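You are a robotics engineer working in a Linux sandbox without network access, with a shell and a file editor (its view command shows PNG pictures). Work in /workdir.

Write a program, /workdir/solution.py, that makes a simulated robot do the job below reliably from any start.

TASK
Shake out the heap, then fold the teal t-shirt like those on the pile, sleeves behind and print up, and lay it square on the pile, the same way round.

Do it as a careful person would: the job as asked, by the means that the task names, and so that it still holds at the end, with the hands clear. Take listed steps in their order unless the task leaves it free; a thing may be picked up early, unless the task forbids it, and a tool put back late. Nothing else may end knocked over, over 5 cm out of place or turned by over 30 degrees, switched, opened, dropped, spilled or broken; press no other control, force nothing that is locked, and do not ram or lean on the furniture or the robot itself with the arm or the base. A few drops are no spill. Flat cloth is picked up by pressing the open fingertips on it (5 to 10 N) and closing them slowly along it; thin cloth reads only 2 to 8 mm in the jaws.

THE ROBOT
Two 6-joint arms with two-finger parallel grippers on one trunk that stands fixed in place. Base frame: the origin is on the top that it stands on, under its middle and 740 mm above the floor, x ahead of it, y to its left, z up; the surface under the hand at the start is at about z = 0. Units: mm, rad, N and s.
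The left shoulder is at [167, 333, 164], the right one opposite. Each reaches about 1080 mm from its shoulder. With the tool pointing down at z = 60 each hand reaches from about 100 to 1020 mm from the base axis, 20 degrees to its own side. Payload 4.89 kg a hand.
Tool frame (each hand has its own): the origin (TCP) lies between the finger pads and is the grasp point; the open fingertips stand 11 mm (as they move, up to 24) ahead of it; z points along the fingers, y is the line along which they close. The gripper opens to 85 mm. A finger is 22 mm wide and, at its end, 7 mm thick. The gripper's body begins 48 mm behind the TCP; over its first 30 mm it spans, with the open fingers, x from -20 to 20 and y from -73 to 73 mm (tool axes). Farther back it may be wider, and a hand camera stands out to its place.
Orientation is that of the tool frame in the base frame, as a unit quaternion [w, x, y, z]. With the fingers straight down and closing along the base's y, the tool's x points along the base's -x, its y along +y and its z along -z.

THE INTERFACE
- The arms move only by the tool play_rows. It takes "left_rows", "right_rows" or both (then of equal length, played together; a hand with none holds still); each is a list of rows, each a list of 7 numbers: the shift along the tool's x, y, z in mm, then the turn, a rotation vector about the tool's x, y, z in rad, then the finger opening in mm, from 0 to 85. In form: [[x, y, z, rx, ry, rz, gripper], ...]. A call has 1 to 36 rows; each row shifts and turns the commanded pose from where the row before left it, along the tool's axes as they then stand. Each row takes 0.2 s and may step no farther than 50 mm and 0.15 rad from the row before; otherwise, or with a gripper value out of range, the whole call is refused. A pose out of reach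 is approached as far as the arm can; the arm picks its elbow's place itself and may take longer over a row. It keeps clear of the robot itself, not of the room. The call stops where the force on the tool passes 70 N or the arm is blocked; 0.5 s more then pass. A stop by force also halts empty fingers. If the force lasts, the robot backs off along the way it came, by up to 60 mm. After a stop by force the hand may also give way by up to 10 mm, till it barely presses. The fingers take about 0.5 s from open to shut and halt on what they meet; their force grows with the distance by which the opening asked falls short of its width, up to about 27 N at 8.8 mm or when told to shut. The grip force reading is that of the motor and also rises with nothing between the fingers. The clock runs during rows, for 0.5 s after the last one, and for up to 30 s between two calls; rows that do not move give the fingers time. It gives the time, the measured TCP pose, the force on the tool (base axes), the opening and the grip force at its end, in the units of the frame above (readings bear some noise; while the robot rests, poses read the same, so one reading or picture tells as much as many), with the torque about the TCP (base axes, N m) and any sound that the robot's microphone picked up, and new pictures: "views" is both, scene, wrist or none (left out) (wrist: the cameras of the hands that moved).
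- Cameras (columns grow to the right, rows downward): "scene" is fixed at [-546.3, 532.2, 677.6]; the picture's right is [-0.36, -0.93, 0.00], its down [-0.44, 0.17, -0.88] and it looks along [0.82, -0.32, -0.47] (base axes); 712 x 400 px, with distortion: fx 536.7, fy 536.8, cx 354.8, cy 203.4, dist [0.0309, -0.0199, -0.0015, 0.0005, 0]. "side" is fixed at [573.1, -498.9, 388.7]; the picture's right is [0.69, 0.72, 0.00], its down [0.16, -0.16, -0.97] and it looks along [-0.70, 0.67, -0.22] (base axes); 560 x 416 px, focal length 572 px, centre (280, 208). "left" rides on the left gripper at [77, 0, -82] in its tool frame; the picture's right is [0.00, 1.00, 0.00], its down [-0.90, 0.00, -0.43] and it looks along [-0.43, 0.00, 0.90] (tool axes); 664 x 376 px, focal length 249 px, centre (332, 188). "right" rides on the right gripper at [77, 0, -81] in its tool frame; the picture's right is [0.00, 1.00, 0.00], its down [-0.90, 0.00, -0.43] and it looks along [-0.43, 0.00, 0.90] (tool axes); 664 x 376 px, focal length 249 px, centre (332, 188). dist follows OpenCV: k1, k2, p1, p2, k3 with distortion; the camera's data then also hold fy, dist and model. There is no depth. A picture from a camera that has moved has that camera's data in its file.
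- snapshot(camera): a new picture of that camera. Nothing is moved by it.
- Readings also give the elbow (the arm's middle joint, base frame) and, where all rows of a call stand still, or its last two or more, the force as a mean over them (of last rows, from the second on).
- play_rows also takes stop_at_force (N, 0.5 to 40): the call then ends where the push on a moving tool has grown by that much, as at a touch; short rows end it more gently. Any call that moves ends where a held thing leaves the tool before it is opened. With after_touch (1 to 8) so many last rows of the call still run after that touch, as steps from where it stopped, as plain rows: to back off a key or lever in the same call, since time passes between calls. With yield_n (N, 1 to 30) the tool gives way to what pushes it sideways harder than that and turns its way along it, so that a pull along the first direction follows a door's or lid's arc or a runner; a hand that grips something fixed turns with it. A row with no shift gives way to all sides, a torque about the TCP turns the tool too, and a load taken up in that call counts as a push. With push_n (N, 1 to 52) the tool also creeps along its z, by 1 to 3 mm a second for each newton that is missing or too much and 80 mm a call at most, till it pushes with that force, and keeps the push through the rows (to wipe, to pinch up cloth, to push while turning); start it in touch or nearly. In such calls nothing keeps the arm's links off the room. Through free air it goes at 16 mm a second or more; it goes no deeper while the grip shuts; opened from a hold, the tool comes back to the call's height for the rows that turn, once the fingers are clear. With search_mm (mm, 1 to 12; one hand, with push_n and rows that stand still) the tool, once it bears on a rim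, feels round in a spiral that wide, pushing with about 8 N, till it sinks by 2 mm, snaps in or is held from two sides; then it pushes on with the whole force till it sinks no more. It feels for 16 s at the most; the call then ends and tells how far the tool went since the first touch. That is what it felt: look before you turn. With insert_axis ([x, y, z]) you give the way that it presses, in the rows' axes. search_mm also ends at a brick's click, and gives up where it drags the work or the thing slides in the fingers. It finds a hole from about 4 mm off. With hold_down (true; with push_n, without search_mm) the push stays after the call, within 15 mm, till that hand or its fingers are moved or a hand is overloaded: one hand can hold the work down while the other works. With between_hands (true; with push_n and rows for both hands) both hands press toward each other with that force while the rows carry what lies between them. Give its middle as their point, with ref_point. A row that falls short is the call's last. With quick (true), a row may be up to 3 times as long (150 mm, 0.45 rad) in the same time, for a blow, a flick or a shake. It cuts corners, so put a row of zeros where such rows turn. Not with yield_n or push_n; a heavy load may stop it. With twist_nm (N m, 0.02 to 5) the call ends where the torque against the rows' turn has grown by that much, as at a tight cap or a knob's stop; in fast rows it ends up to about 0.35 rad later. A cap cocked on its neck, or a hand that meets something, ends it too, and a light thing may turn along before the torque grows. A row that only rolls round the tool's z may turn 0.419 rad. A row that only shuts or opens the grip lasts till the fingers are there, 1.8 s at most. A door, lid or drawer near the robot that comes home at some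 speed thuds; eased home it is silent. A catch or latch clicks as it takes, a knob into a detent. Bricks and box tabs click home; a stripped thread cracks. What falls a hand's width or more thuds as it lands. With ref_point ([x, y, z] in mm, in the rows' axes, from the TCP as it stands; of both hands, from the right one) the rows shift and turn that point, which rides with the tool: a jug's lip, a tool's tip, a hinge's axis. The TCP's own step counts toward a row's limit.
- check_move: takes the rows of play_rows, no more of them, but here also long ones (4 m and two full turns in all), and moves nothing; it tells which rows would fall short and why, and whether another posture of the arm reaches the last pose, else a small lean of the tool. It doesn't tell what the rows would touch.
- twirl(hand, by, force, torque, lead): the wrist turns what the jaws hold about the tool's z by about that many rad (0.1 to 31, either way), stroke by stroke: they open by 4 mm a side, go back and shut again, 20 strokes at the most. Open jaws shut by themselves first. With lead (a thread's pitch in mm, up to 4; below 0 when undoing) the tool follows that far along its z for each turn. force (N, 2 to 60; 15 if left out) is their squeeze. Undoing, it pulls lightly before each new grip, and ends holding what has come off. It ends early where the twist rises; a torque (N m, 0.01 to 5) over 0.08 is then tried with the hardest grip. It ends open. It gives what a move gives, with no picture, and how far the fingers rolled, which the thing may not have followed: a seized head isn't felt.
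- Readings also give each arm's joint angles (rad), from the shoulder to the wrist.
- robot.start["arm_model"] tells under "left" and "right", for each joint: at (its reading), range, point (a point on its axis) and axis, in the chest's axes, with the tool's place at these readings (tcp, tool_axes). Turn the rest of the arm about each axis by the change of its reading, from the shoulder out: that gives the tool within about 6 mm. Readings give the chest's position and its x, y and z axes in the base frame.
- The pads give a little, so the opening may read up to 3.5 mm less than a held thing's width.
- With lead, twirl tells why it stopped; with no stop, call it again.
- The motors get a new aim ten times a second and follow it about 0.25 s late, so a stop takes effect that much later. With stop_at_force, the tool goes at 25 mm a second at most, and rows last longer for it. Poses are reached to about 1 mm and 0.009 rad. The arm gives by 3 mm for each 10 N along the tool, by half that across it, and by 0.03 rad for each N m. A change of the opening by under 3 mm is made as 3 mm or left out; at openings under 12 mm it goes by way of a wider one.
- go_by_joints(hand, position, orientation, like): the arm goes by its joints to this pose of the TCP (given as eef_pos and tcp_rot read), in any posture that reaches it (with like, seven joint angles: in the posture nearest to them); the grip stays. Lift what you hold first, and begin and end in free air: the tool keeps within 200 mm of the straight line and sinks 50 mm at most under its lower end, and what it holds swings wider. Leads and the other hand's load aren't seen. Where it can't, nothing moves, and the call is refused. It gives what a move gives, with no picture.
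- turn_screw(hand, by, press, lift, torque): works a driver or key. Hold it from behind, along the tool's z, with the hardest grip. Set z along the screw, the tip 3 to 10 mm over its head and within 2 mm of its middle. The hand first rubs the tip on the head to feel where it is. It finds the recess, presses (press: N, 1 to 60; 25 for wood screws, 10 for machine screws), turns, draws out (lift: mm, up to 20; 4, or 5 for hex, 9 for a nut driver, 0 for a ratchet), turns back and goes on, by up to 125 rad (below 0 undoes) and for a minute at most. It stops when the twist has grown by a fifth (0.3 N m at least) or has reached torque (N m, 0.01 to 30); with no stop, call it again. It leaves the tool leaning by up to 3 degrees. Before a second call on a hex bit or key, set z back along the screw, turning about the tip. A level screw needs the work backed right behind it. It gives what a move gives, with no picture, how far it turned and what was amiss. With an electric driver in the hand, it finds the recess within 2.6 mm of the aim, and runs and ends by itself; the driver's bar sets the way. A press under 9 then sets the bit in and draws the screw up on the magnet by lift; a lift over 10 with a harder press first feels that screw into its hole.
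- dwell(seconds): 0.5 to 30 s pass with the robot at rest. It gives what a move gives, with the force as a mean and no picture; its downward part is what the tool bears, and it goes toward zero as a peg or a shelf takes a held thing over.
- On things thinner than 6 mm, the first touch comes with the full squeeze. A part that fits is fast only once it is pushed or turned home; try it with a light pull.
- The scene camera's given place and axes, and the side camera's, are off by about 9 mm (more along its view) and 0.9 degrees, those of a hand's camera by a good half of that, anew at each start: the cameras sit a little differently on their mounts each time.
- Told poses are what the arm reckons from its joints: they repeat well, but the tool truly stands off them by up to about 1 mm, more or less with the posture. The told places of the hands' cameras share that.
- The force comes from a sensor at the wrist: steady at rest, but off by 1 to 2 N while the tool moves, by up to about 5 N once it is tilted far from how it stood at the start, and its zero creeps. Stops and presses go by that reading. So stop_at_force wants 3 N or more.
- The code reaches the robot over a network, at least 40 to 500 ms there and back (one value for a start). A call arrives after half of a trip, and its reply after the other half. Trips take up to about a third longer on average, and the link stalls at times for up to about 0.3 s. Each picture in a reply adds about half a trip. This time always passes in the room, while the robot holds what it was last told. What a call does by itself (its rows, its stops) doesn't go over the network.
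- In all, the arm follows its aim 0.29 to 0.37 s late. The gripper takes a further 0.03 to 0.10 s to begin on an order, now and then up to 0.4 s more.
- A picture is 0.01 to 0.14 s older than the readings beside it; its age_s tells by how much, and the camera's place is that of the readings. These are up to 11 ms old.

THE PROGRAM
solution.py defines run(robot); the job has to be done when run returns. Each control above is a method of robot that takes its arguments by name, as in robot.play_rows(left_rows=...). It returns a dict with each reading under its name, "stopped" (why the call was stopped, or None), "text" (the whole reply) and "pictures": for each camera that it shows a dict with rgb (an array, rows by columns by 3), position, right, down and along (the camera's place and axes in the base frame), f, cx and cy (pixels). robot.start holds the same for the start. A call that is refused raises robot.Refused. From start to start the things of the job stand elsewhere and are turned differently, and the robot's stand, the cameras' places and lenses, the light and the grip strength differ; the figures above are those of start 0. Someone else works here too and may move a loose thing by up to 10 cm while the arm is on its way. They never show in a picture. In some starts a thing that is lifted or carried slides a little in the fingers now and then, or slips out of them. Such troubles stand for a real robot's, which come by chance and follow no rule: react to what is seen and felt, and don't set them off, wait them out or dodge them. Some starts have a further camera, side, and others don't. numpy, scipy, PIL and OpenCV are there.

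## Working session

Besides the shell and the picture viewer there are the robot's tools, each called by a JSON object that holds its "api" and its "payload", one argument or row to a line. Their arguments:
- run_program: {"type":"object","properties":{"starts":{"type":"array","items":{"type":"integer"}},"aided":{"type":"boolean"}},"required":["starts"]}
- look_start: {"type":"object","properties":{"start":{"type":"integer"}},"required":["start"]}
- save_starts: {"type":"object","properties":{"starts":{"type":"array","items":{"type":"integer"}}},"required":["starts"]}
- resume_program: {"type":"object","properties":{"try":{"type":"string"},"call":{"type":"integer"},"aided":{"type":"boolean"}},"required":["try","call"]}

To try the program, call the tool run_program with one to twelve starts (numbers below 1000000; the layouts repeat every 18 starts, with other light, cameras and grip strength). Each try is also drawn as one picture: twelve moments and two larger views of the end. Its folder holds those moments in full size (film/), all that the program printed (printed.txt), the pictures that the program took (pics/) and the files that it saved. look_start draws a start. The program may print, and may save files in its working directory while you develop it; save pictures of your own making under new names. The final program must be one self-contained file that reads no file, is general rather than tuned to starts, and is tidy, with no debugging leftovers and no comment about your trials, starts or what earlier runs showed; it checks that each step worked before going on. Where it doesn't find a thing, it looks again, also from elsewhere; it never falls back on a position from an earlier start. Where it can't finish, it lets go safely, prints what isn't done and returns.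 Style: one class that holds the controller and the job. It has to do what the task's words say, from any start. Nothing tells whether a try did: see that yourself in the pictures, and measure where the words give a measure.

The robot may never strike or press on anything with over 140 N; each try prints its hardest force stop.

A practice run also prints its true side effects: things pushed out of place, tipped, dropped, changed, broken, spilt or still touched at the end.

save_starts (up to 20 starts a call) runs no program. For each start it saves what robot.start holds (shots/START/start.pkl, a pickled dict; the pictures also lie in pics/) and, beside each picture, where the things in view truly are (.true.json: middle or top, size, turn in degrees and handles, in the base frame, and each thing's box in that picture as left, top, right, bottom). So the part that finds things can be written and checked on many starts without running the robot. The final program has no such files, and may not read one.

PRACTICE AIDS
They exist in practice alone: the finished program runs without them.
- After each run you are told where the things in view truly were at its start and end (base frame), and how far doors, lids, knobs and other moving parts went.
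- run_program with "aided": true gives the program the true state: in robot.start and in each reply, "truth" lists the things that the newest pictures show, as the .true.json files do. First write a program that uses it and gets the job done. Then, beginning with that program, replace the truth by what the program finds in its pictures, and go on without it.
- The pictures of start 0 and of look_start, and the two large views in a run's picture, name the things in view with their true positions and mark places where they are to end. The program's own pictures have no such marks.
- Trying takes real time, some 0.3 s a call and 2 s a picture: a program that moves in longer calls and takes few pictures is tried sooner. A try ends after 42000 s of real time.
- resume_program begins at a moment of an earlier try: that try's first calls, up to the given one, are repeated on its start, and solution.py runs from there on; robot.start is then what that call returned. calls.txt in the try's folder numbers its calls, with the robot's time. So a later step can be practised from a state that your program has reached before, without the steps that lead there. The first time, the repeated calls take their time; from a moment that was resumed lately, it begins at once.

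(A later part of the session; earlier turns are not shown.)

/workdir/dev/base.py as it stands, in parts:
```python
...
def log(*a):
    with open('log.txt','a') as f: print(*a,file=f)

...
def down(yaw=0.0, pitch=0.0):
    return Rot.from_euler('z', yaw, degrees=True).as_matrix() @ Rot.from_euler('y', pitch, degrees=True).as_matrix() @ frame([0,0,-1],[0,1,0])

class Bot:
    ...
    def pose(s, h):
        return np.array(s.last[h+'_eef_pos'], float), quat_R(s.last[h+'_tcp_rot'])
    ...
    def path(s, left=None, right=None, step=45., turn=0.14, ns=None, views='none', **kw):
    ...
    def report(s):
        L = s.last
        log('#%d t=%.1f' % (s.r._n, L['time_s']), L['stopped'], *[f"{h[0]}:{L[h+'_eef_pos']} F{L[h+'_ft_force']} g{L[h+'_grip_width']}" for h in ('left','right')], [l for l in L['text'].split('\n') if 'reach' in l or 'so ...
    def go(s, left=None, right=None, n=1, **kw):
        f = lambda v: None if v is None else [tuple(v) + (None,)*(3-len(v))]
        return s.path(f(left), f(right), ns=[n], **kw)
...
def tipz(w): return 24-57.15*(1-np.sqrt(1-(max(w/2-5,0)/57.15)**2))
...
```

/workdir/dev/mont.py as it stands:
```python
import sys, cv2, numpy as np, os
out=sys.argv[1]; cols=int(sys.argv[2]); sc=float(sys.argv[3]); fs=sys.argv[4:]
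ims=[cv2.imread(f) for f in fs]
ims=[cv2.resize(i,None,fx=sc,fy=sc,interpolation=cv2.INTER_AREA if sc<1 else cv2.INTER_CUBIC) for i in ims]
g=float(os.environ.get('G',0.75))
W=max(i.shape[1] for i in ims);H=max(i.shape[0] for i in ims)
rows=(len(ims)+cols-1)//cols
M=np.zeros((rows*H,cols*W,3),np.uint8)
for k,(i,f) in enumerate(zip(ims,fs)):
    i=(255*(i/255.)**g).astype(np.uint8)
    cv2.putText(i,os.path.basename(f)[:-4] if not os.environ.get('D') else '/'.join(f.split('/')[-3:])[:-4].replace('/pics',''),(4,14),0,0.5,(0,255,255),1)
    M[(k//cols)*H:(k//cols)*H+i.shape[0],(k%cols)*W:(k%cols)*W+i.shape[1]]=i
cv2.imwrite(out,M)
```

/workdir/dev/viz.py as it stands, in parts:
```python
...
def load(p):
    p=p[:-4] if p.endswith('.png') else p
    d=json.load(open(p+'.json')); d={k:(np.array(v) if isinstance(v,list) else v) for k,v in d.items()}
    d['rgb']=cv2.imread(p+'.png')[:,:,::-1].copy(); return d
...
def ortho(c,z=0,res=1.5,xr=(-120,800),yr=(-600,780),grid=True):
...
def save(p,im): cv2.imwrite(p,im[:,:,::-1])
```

```bash
cd /workdir; f(){ echo == $1; grep -v "^   T" runs/006_start$1/log.txt | sed -n "$2" | sed 's/; the commanded pose is now the measured one//; s/(the readings are from after the stop)//' | cut -c1-200; }; f 2 '8,18p'; f 8 '8,16p'; f 7 '14,17p'; f 17 '8,10p'; f 9 '15,18p'; grep -h "robot's body" runs/006*/log.txt | sed 's/None//' | cut -c1-330 | head -8; python3 - <<'E'
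import sys,glob; sys.path.insert(0,'dev')
from viz import *
ims=[]
for s,k in [(6,-1),(7,-3),(7,-2),(7,-1),(16,-2),(16,-1),(17,-3),(17,-1),(13,-1),(5,-1)]:
    fs=sorted(glob.glob(f'runs/006_start{s}/pics/*_right.png'))
    im=ortho(load(fs[k]),res=1.6,xr=(50,800),yr=(-230,450)); cv2.putText(im,f'{s} {fs[k][-13:-10]}',(40,40),0,.8,(255,255,255),2); ims.append(im)
save('pics/m.png',np.vstack([np.hstack(ims[:5]),np.hstack(ims[5:])]))
E
```

```text
== 2
#8 t=18.8 None l:[461.7, -31.3, 138.8] F[5.9, 19.9, 7.1] g60.1 r:[468.9, -134.2, 165.3] F[-6.2, -18.8, -7.5] g7.6 ['left hand out of reach, approached as far as the arm can: row 5 (row 5: the arm woul
#9 t=20.4 None l:[461.3, -31.3, 138.7] F[6.1, 19.3, 6.5] g55.1 r:[469.1, -133.3, 166.2] F[-5.5, -18.0, -6.2] g7.6 ['left hand out of reach, approached as far as the arm can: row 1 (row 1: the arm woul
#10 t=22.1 None l:[459.0, -29.5, 113.1] F[3.5, 16.8, -7.1] g0.0 r:[471.1, -133.8, 132.9] F[-3.9, -16.4, 8.4] g69.8 []
#11 t=24.4 None l:[438.6, -59.9, 582.3] F[0.2, 0.5, 0.1] g0.0 r:[432.5, -316.4, 336.1] F[-0.6, 0.4, 0.9] g85.3 []
#12 t=26.0 None l:[438.7, -60.1, 582.1] F[0.6, 0.5, -0.7] g0.0 r:[432.6, -316.3, 336.2] F[-0.2, 0.6, 0.9] g85.3 []
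#13 t=29.6 None l:[471.2, 389.3, 168.9] F[0.4, 0.0, -0.3] g0.0 r:[499.8, -99.6, 399.8] F[-0.3, 0.6, -0.8] g85.3 []
tail [ 529. -208.] [ 0.58911533 -0.80804897] 551.5770366191864
#14 t=31.9 None l:[471.1, 388.5, 169.0] F[0.4, -0.4, -0.3] g0.0 r:[517.1, -192.6, 70.3] F[0.7, 0.0, 1.4] g55.1 []
#15 t=34.6 None l:[471.1, 388.6, 169.0] F[0.6, -0.5, -0.1] g0.0 r:[519.2, -194.1, 29.2] F[-1.5, -1.8, 12.0] g29.2 []
#16 t=36.6 None l:[419.6, 429.9, 389.6] F[-0.3, 0.2, -0.2] g0.0 r:[419.8, -169.8, 385.9] F[0.0, 0.4, -0.3] g7.2 []
#17 t=41.0 None l:[420.8, 520.1, 390.2] F[0.1, -0.3, -0.2] g0.0 r:[419.0, -258.8, 385.5] F[0.2, 0.3, 0.4] g7.2 []
== 8
#8 t=21.1 None l:[398.3, -57.2, 69.8] F[-0.4, -0.1, 0.3] g55.6 r:[470.9, -130.1, 169.5] F[-0.2, 0.1, -0.7] g6.5 []
#9 t=22.5 None l:[400.5, -57.1, 46.6] F[-0.3, -0.5, 0.3] g55.6 r:[471.0, -129.7, 169.9] F[-0.3, -0.2, -0.1] g6.5 ['left hand out of reach, approached as far as the arm can: row 1 (row 1: the arm would
#10 t=24.4 None l:[397.9, -53.7, 114.6] F[-8.6, 15.6, -10.1] g0.0 r:[474.0, -132.7, 133.4] F[8.5, -15.7, 10.3] g70.4 []
#11 t=27.3 None l:[456.5, -50.2, 585.0] F[0.0, 0.9, -1.5] g0.0 r:[418.7, -318.8, 332.1] F[-0.1, -0.4, 0.4] g85.1 []
#12 t=29.4 None l:[456.3, -49.9, 584.7] F[0.6, 1.0, -1.8] g0.0 r:[418.6, -318.7, 332.1] F[0.1, -0.4, 0.3] g85.1 []
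#13 t=33.5 None l:[467.4, 390.5, 171.3] F[0.0, -0.5, 0.1] g0.0 r:[501.5, -99.8, 400.5] F[0.3, 0.1, 0.3] g85.1 []
tail [ 473.88235294 -281.05882353] [-0.18911323 -0.98195529] 572.3310613632202
#14 t=36.2 None l:[467.4, 390.4, 171.3] F[0.0, -0.3, -0.3] g0.0 r:[477.6, -262.9, 69.6] F[0.3, -0.1, 0.0] g55.3 []
#15 t=39.0 None l:[467.4, 390.5, 171.3] F[-0.3, -0.3, 0.3] g0.0 r:[478.0, -263.6, 29.6] F[-1.5, 0.2, 12.6] g7.2 []
== 7
tail [506.37209302 -78.93023256] [ 0.05552529 -0.99845728] 560.083881855011
#14 t=32.3 None l:[472.3, 388.9, 169.9] F[0.1, -0.6, 0.3] g2.3 r:[504.9, -60.9, 71.4] F[0.1, 0.3, -0.2] g55.1 []
#15 t=33.7 stopped in row 4 (right hand): the force on the tool passed its limit at 81 N  l:[472.4, 389.0, 169.9] F[0.0, -0.6, -0.1] g2.3 r:[507.1, -59.6, 26.5] F[-0.6, -0.4, 3.9] g27.7 []
#16 t=35.7 None l:[419.4, 366.5, 389.8] F[0.0, -0.2, -0.8] g2.3 r:[419.2, -106.6, 388.9] F[-0.1, 0.5, -0.5] g3.6 []
== 17
#8 t=21.3 None l:[389.7, 104.3, 71.5] F[0.1, 0.3, 0.1] g55.5 r:[469.0, -129.9, 169.7] F[-0.3, 0.4, -0.2] g5.9 []
#9 t=22.9 stopped in row 4 (left hand): the force on the tool passed its limit at 88 N  l:[389.9, 105.4, 26.0] F[-0.7, -0.4, 2.9] g26.6 r:[469.1, -129.9, 169.7] F[-0.3, 0.4, -0.2] g5.9 []
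#10 t=24.3 None l:[389.7, 105.3, 119.2] F[-0.2, -0.4, -0.7] g5.9 r:[468.4, -129.7, 129.5] F[-0.7, -0.2, 0.2] g70.7 []
== 9
#14 t=33.5 None l:[470.3, 391.4, 172.4] F[1.3, 0.5, -0.3] g3.1 r:[472.9, -36.5, 70.6] F[-0.2, -0.3, 0.8] g55.3 []
#15 t=35.5 None l:[470.3, 391.4, 172.3] F[1.2, 0.4, 0.0] g3.1 r:[474.0, -37.5, 24.2] F[0.5, -0.4, -0.5] g1.8 []
#16 t=37.5 None l:[421.2, 357.1, 390.0] F[1.2, -0.3, -1.0] g2.8 r:[418.7, -98.2, 390.1] F[-0.4, -0.2, -0.8] g1.8 []
#17 t=41.0 stopped in row 5 (right hand): the held thing left the tool l:[421.4, 424.6, 389.7] F[1.3, -0.2, -1.2] g2.8 r:[418.2, -165.8, 389.7] F[-0.7, 0.3, -0.2] g0.3 ['stopped in row 5 (right hand):
#28 t=66.5  l:[211.3, 395.2, 412.2] F[-0.1, -0.2, 0.2] g0.0 r:[210.3, -134.9, 390.7] F[-0.3, -0.4, -0.2] g4.4 ["left hand out of reach, approached as far as the arm can: row 5 (row 5: the arm would meet the robot's body; short by 21.0 mm and 0.0 rad)"]
#19 t=48.0  l:[238.5, 415.1, 355.1] F[0.0, -2.3, -0.6] g4.4 r:[239.5, -153.9, 340.0] F[-0.1, 1.9, 0.3] g3.2 ["left hand out of reach, approached as far as the arm can: row 5 (row 5: the arm would meet the robot's body; short by 15.0 mm and 0.0 rad)"]
#24 t=56.4  l:[201.4, 228.4, 42.3] F[-0.1, 0.2, 0.2] g55.6 r:[231.2, -151.5, 34.2] F[0.3, 1.0, 0.7] g54.8 ["left hand out of reach, approached as far as the arm can: row 1 (row 1: the arm would meet the robot's body; short by 7.0 mm and 0.0 rad)"]
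#28 t=68.2  l:[210.3, 404.1, 409.3] F[-0.1, 0.0, 0.2] g0.0 r:[211.1, -143.6, 388.9] F[1.1, -0.5, 1.4] g0.0 ["left hand out of reach, approached as far as the arm can: row 5 (row 5: the arm would meet the robot's body; short by 19.0 mm and 0.0 rad)"]
#19 t=41.5  l:[239.3, 400.2, 344.0] F[0.5, -2.5, 0.0] g3.5 r:[237.8, -142.2, 339.6] F[-0.2, 2.0, 0.5] g5.6 ["left hand out of reach, approached as far as the arm can: row 5 (row 5: the arm would meet the robot's body; short by 4.0 mm and 0.0 rad)"]
#28 t=71.6  l:[211.3, 392.4, 411.8] F[-0.1, -2.3, -0.3] g4.1 r:[210.8, -132.1, 391.7] F[-1.0, 2.5, 0.1] g4.4 ["left hand out of reach, approached as far as the arm can: row 5 (row 5: the arm would meet the robot's body; short by 21.0 mm and 0.0 rad)"]
#33 t=82.3  l:[273.8, 296.1, 30.9] F[-0.5, -0.3, 0.2] g54.8 r:[261.6, 112.6, 24.4] F[-1.3, 1.5, 14.8] g57.7 ["left hand out of reach, approached as far as the arm can: row 2 (row 2: the arm would meet the robot's body; short by 12.0 mm and 0.0 rad)"]
#37 t=95.1  l:[257.4, 310.7, 52.3] F[0.0, 0.2, 0.0] g0.0 r:[256.2, -52.8, 51.1] F[0.2, -0.2, -0.1] g0.0 ["left hand out of reach, approached as far as the arm can: row 15 (row 15: the arm would meet the robot's body; short by 3.0 mm and 0.0 rad)"]
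```

View /workdir/pics/m.png

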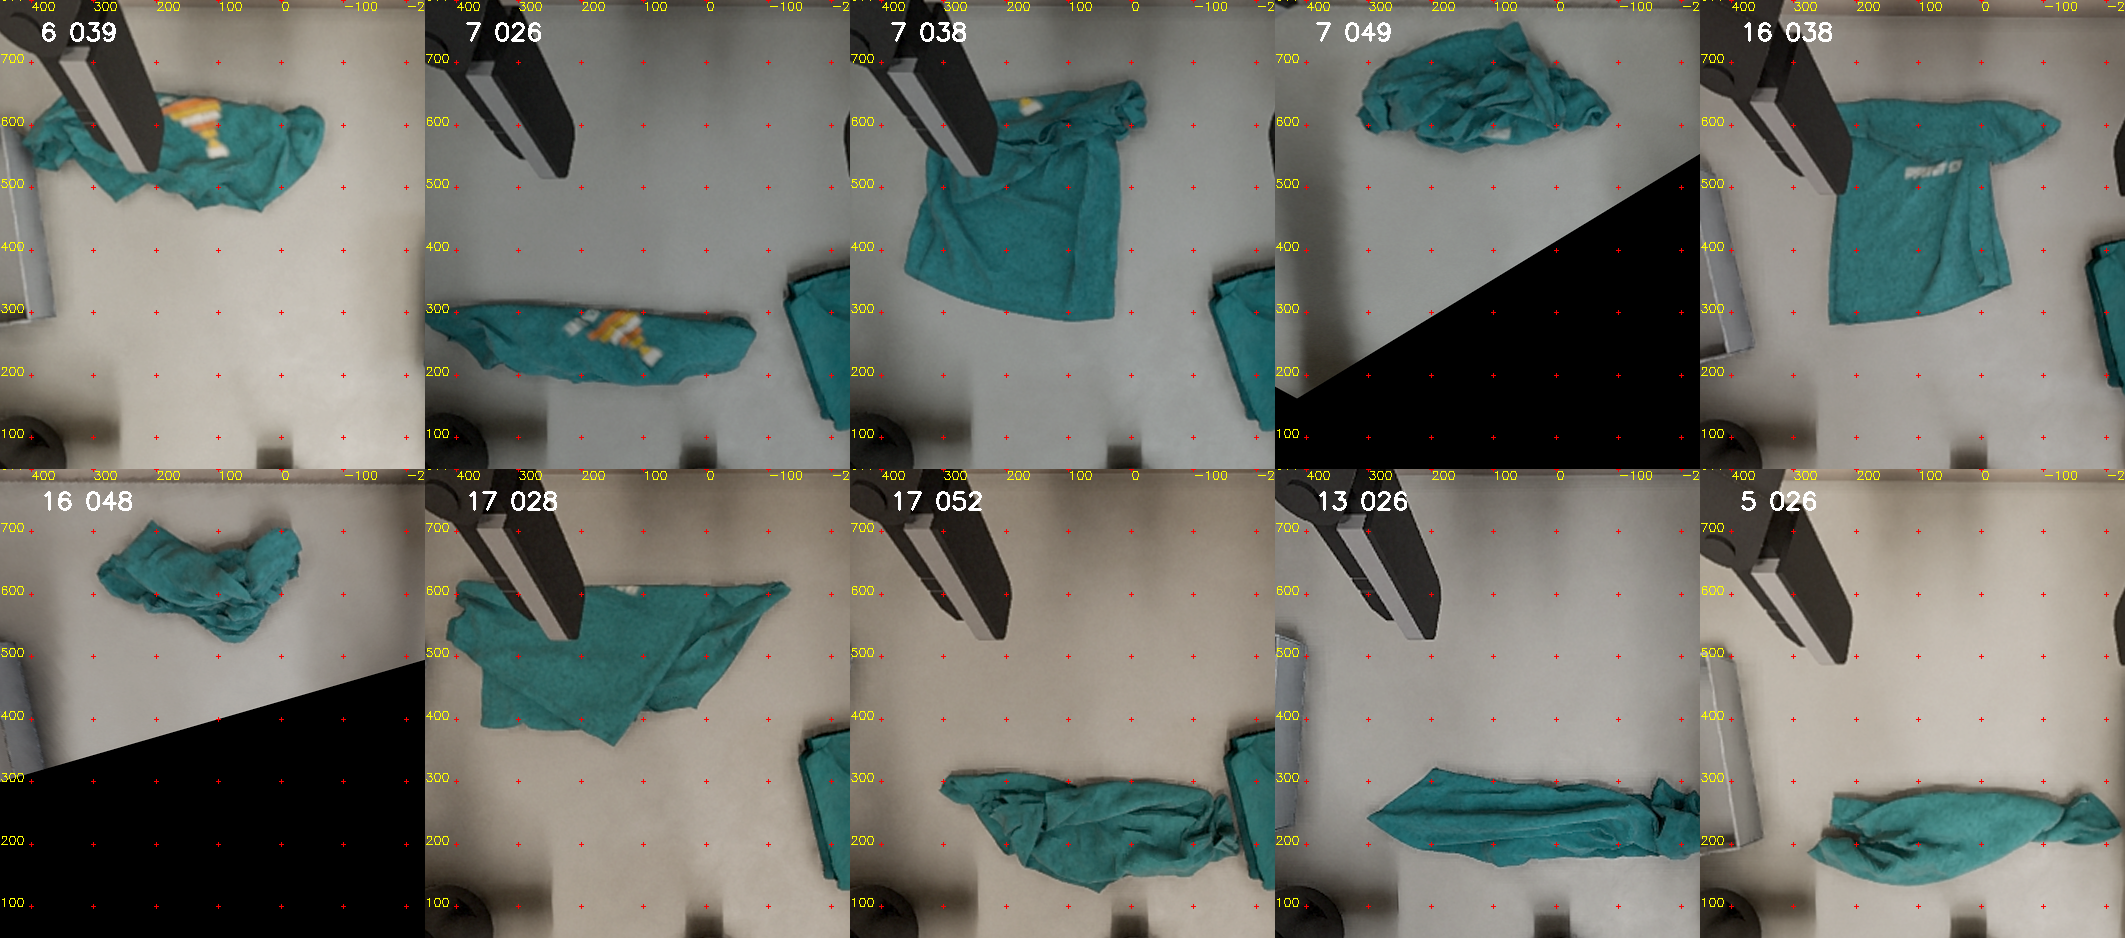

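```bash
cd /workdir
cat > dev/e5.py <<'E'
Q=dict(step=120,turn=.35,quick=True)
def run(robot):
    b = Bot(robot)
    b.go(left=([450, 300, 300], down(0, 0)), right=([450, -100, 300], down(0, 0)),**Q)
    def chk(h,p,R):
        p0,R0=b.pose(h)
        r=robot.check_move(**{h+'_rows':[[*map(float,R0.T@(np.array(p)-p0)),*map(float,Rot.from_matrix(R0.T@R).as_rotvec()),60.]]})
        return r
    r=chk('left',[200,300,30],down(0)); print(r)
    r=chk('left',[450,-90,300],down(0)); print(r['text'])
    r=chk('left',[450,200,30],down(0)); print(r['text'])
    for z in (26,150,300):
      for yaw in (-120,-30,60):
        for rho in (200,230,260,290):
            a=np.radians(-40); p=[60+rho*np.cos(a),420+rho*np.sin(a),z]
            log(z,yaw,rho,chk('left',p,down(yaw-40))['text'][:150].replace('\n',' '))
    for (x,y) in ((150,0),(120,0),(150,100)):
      for yaw in (0,90,170):
        for z in (26,200): log(x,y,z,yaw,chk('right',[x,y,z],down(yaw))['text'][:150].replace('\n',' '))
    Z=[0,0,0,0,0,0]
    for k,(w,rows) in enumerate([(50,[Z+[50]]*5+[Z+[0]]),(50,[Z+[50]]*3+[Z+[30],Z+[0]]),(50,[Z+[0]]),(50,[Z+[50]]*4+[[.6*(-1)**i,0,0,0,0,0,g] for i,g in enumerate((38,26,13,0,0))]),(50,[Z+[50]]*4+[[1.5*(-1)**i,0,0,0,0,0,g] for i,g in enumerate((38,26,13,0,0))]),(85,[Z+[85]]*4+[Z+[0]])]):
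        b.go(left=([500,280,60],None,w),right=([500,60,60],None,w),**Q)
        b.go(left=([500,280,tipz(w)+10],None,w),right=([500,60,tipz(w)+10],None,w))
        b.last=robot.play_rows(left_rows=rows,right_rows=rows,push_n=7); b.report(); b.grip={'left':0,'right':0}
        if k==0: print(b.last['text'])
    for w in (85,60,40,20,0):
        b.go(right=([500,60,40],None,w),**Q)
        b.last=robot.play_rows(right_rows=[Z+[w]]*12,push_n=5); b.report()
E
cat dev/base.py dev/e5.py > solution.py
```

```text
(no output)
```

{"api": "run_program", "payload": {
  "starts": [2]
}}

```text
start 2: the program ran to its end; ended at 60 s after 86 calls; force stops 0; side effects: none; picture: runs/007_start2/film.png
truly, at the start (base frame, mm): teal t-shirt middle [194.0, 60.0, 35.0], its own corners (two of the hem, then the upper outer ends) [[113.0, 65.0, 2.0], [189.0, 83.0, 1.0], [211.0, -38.0, 1.0], [133.0, 133.0, 3.0]], the middle of its top edge [285.0, 7.0, 2.0], 17% lying open; boxed spool middle [660.0, 852.0, 315.0], turned 0.0 degrees; boxed spool middle [490.0, 850.0, 315.0], turned 0.0 degrees; boxed spool middle [405.0, 857.0, 315.0], turned 0.0 degrees; folded teal t-shirt middle [429.0, -318.0, 52.0], turned -101.0 degrees; folded teal t-shirt middle [438.0, -329.0, 31.0], turned -99.0 degrees; washing tub middle [394.0, 498.0, 30.0], turned -7.0 degrees; boxed spool middle [320.0, 853.0, 315.0], turned 0.0 degrees; folded teal t-shirt middle [433.0, -323.0, 10.0], turned -102.0 degrees
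truly, at the end (base frame, mm): teal t-shirt middle [194.0, 60.0, 35.0], its own corners (two of the hem, then the upper outer ends) [[113.0, 65.0, 2.0], [189.0, 83.0, 1.0], [211.0, -38.0, 1.0], [133.0, 133.0, 3.0]], the middle of its top edge [285.0, 7.0, 2.0], 17% lying open; washing tub middle [394.0, 498.0, 30.0], turned -7.0 degrees; folded teal t-shirt middle [433.0, -323.0, 10.0], turned -102.0 degrees; folded teal t-shirt middle [429.0, -318.0, 52.0], turned -101.0 degrees
{'stopped': None, 'text': "left hand would fall short: row 1 (row 1: the arm would meet the robot's body; short by 73.0 mm and 0.0 rad; no clear posture reaches the last pose from here; it does with the tool turned by [0.0, 0.524, 0.0] rad about the base axes)", 'left hand would fall short': "row 1 (row 1: the arm would meet the robot's body; short by 73.0 mm and 0.0 rad; no clear posture reaches the last pose from here; it does with the tool turned by [0.0, 0.524, 0.0] rad about the base axes)", 'pictures': {}}
left hand would fall short: row 1 (row 1: the arm would meet the other arm; short by 69.0 mm and 0.0 rad; no clear posture reaches the last pose from here; it does with the tool turned by [-0.524, 0.0, 0.0] rad about the base axes)
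every row is in reach
time_s: 12.0
left_eef_pos: [500.7, 280.0, 24.1]
left_tcp_rot: [0.0, 0.0, 1.0, 0.002]
left_ft_force: [-2.5, 0.6, 9.0]
left_mean force: [-1.52, 0.33, 5.87]
left_torque: [-0.06, 0.03, 0.0]
left_grip_width: 0.0
left_grasp_force: 17.1
left_joint angles: [0.016, 0.244, 0.0, 2.239, 2.484, 1.574, 0.016]
left_elbow: [163.0, 411.1, 576.0]
right_eef_pos: [500.6, 60.3, 24.5]
right_tcp_rot: [0.001, 0.0, 1.0, -0.001]
right_ft_force: [-1.0, -0.6, 3.3]
right_mean force: [-0.37, -0.04, 2.19]
right_torque: [-0.08, 0.01, -0.02]
right_grip_width: 0.0
right_grasp_force: 18.9
right_joint angles: [0.623, 0.59, 0.0, 1.674, 2.264, 1.574, 0.623]
right_elbow: [248.1, -275.9, 516.9]
left joints allow a turn about the tool's z of: [2.967, -2.967]
right joints allow a turn about the tool's z of: [2.443, -3.665]
chest position: [0.0, 0.1, 164.2]
chest axes: [[1.0, 0.0, 0.0002], [0.0, 1.0, 0.0001], [-0.0002, -0.0001, 1.0]]
```

```bash
cd /workdir; sed 's/left hand would fall short: row 1 (row 1: the arm would//; s/right hand would fall short: row 1 (row 1: the arm would//; s/no clear.*//' runs/007_start2/log.txt | cut -c1-150 | grep -v "in reach"
```

```text
#2 t=1.4 None l:[449.4, 300.3, 299.9] F[-0.2, 0.2, -0.2] g85.3 r:[450.0, -100.1, 299.4] F[0.2, 0.6, 0.5] g85.3 []
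26 -120 200  meet the robot's body; short by 40.0 mm and 0.297 rad; another posture of the arm reaches the 
26 -120 230  meet the robot's body; short by 18.0 mm and 0.14 rad; 
26 -30 200  meet the robot's body; short by 40.0 mm and 0.14 rad; another posture of the arm reaches the l
26 -30 230  meet the robot's body; short by 17.0 mm and 0.052 rad; 
26 60 200  meet the robot's body; short by 52.0 mm and 0.052 rad; 
26 60 230  meet the robot's body; short by 17.0 mm and 0.017 rad; 
150 -30 200  meet the robot's body; short by 8.0 mm and 0.035 rad; 
#60 t=8.6 None l:[500.1, 277.3, 60.9] F[0.2, 0.6, 0.4] g50.4 r:[498.3, 60.1, 60.8] F[-0.2, 0.5, 0.7] g50.0 []
#61 t=9.6 None l:[500.6, 280.0, 30.1] F[-0.3, -0.2, 0.7] g50.4 r:[500.8, 60.5, 30.2] F[0.5, -0.4, 1.1] g50.0 []
#62 t=12.0 None l:[500.7, 280.0, 24.1] F[-2.5, 0.6, 9.0] g0.0 r:[500.6, 60.3, 24.5] F[-1.0, -0.6, 3.3] g0.0 []
#63 t=13.0 None l:[499.2, 280.3, 57.2] F[-0.3, -0.1, -0.5] g50.4 r:[499.8, 59.6, 58.1] F[0.2, 0.4, -0.1] g50.0 []
#64 t=13.9 None l:[500.1, 280.0, 30.6] F[0.0, 0.0, 0.0] g50.4 r:[500.4, 60.6, 31.3] F[0.2, 0.3, 0.8] g50.0 []
#65 t=16.9 None l:[499.7, 280.1, 24.2] F[-1.4, 0.7, 6.0] g0.0 r:[500.0, 60.3, 24.4] F[-2.4, -1.4, 8.0] g0.0 []
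#66 t=18.6 None l:[500.4, 279.7, 57.6] F[-0.1, 0.2, -0.4] g50.4 r:[499.6, 59.9, 57.2] F[-0.3, 0.5, 0.0] g50.4 []
#67 t=19.6 None l:[499.9, 279.7, 31.0] F[-0.2, 0.2, 0.2] g50.0 r:[500.3, 60.0, 31.2] F[0.4, -0.4, 1.3] g50.0 []
#68 t=20.9 None l:[499.8, 279.8, 28.2] F[0.0, -0.1, 0.4] g0.0 r:[500.5, 59.8, 29.0] F[0.3, 0.3, 1.1] g0.0 []
#69 t=22.6 None l:[499.6, 279.7, 60.6] F[0.1, 0.3, -0.7] g50.4 r:[499.8, 60.1, 59.8] F[0.4, 0.2, 0.3] g50.4 []
#70 t=23.6 None l:[500.2, 280.4, 30.0] F[0.3, 0.2, 0.1] g50.4 r:[500.2, 60.2, 31.3] F[0.5, 0.4, 0.9] g50.4 []
#71 t=27.4 None l:[499.7, 280.4, 24.2] F[-1.4, 0.1, 9.0] g0.0 r:[499.9, 60.4, 24.5] F[-1.1, -1.2, 6.8] g0.0 []
#72 t=29.0 None l:[499.3, 280.4, 57.4] F[0.1, 0.2, -0.8] g50.0 r:[499.5, 59.7, 57.4] F[-0.1, 0.5, 0.5] g50.4 []
#73 t=30.0 None l:[500.4, 279.9, 30.8] F[0.2, 0.2, 0.0] g50.0 r:[499.6, 59.9, 30.7] F[-0.5, 0.7, 0.9] g50.4 []
#74 t=32.6 None l:[499.6, 280.9, 23.9] F[-0.3, 3.3, 5.8] g0.0 r:[499.5, 60.3, 24.5] F[1.5, -2.1, 8.3] g0.0 []
#75 t=33.6 None l:[499.1, 278.9, 57.8] F[-0.4, 0.1, -0.9] g85.3 r:[498.9, 59.6, 57.4] F[-0.5, 0.8, -0.4] g85.3 []
#76 t=34.6 None l:[499.9, 280.4, 20.4] F[0.1, -0.1, 0.4] g85.3 r:[500.3, 59.8, 20.2] F[0.1, -0.5, 0.7] g85.3 []
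#77 t=37.5 None l:[499.8, 280.1, 24.1] F[-1.7, 0.8, 6.1] g0.0 r:[500.4, 60.1, 24.4] F[-1.0, -0.8, 6.2] g0.0 []
#78 t=39.2 None l:[499.8, 280.1, 24.1] F[-1.6, 0.5, 6.4] g0.0 r:[500.1, 60.1, 38.1] F[-0.2, 0.3, 0.3] g85.0 []
#79 t=42.4 None l:[499.8, 280.1, 24.1] F[-1.7, 0.5, 6.2] g0.0 r:[500.0, 59.7, 22.6] F[-0.4, 0.2, 1.2] g85.0 []
#80 t=43.4 None l:[499.8, 280.1, 24.1] F[-1.7, 0.4, 6.2] g0.0 r:[500.3, 60.1, 39.5] F[-0.2, 0.0, 0.1] g60.1 []
#81 t=46.6 None l:[499.8, 280.1, 24.1] F[-1.7, 0.4, 6.3] g0.0 r:[499.5, 60.5, 27.5] F[-0.8, 0.4, 0.5] g60.1 []
#82 t=48.2 None l:[499.8, 280.1, 24.1] F[-2.0, 0.1, 6.3] g0.0 r:[500.2, 60.0, 39.8] F[-0.2, 0.4, 0.3] g40.0 []
#83 t=51.4 None l:[499.8, 280.1, 24.1] F[-1.8, 0.5, 6.4] g0.0 r:[500.1, 59.2, 24.1] F[-0.4, 0.4, 1.0] g40.0 []
#84 t=52.4 None l:[499.8, 280.1, 24.1] F[-1.5, 0.5, 6.1] g0.0 r:[500.3, 59.8, 39.7] F[0.8, 0.3, 0.3] g20.2 []
#85 t=55.6 None l:[499.8, 280.1, 24.1] F[-1.4, 0.3, 6.0] g0.0 r:[500.3, 60.0, 24.8] F[0.3, 0.2, 5.6] g20.2 []
#86 t=56.5 None l:[499.8, 280.1, 24.1] F[-1.7, 0.3, 6.4] g0.0 r:[500.2, 59.9, 37.6] F[-0.1, 0.5, 0.4] g0.0 []
#87 t=59.7 None l:[499.8, 280.1, 24.1] F[-1.8, 0.4, 6.5] g0.0 r:[500.5, 60.0, 24.5] F[0.7, 0.3, 0.4] g0.0 []
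```

```bash
cd /workdir; python3 - <<'E'
import sys,glob; sys.path.insert(0,'dev')
from viz import *
import os
os.system('D=1 python3 dev/mont.py pics/m.png 3 1 '+' '.join(f'runs/006_start{s}/pics/001_{h}.png' for s in (2,7,13,17,5,9) for h in ('left','right')))
E
```

```text
(no output)
```

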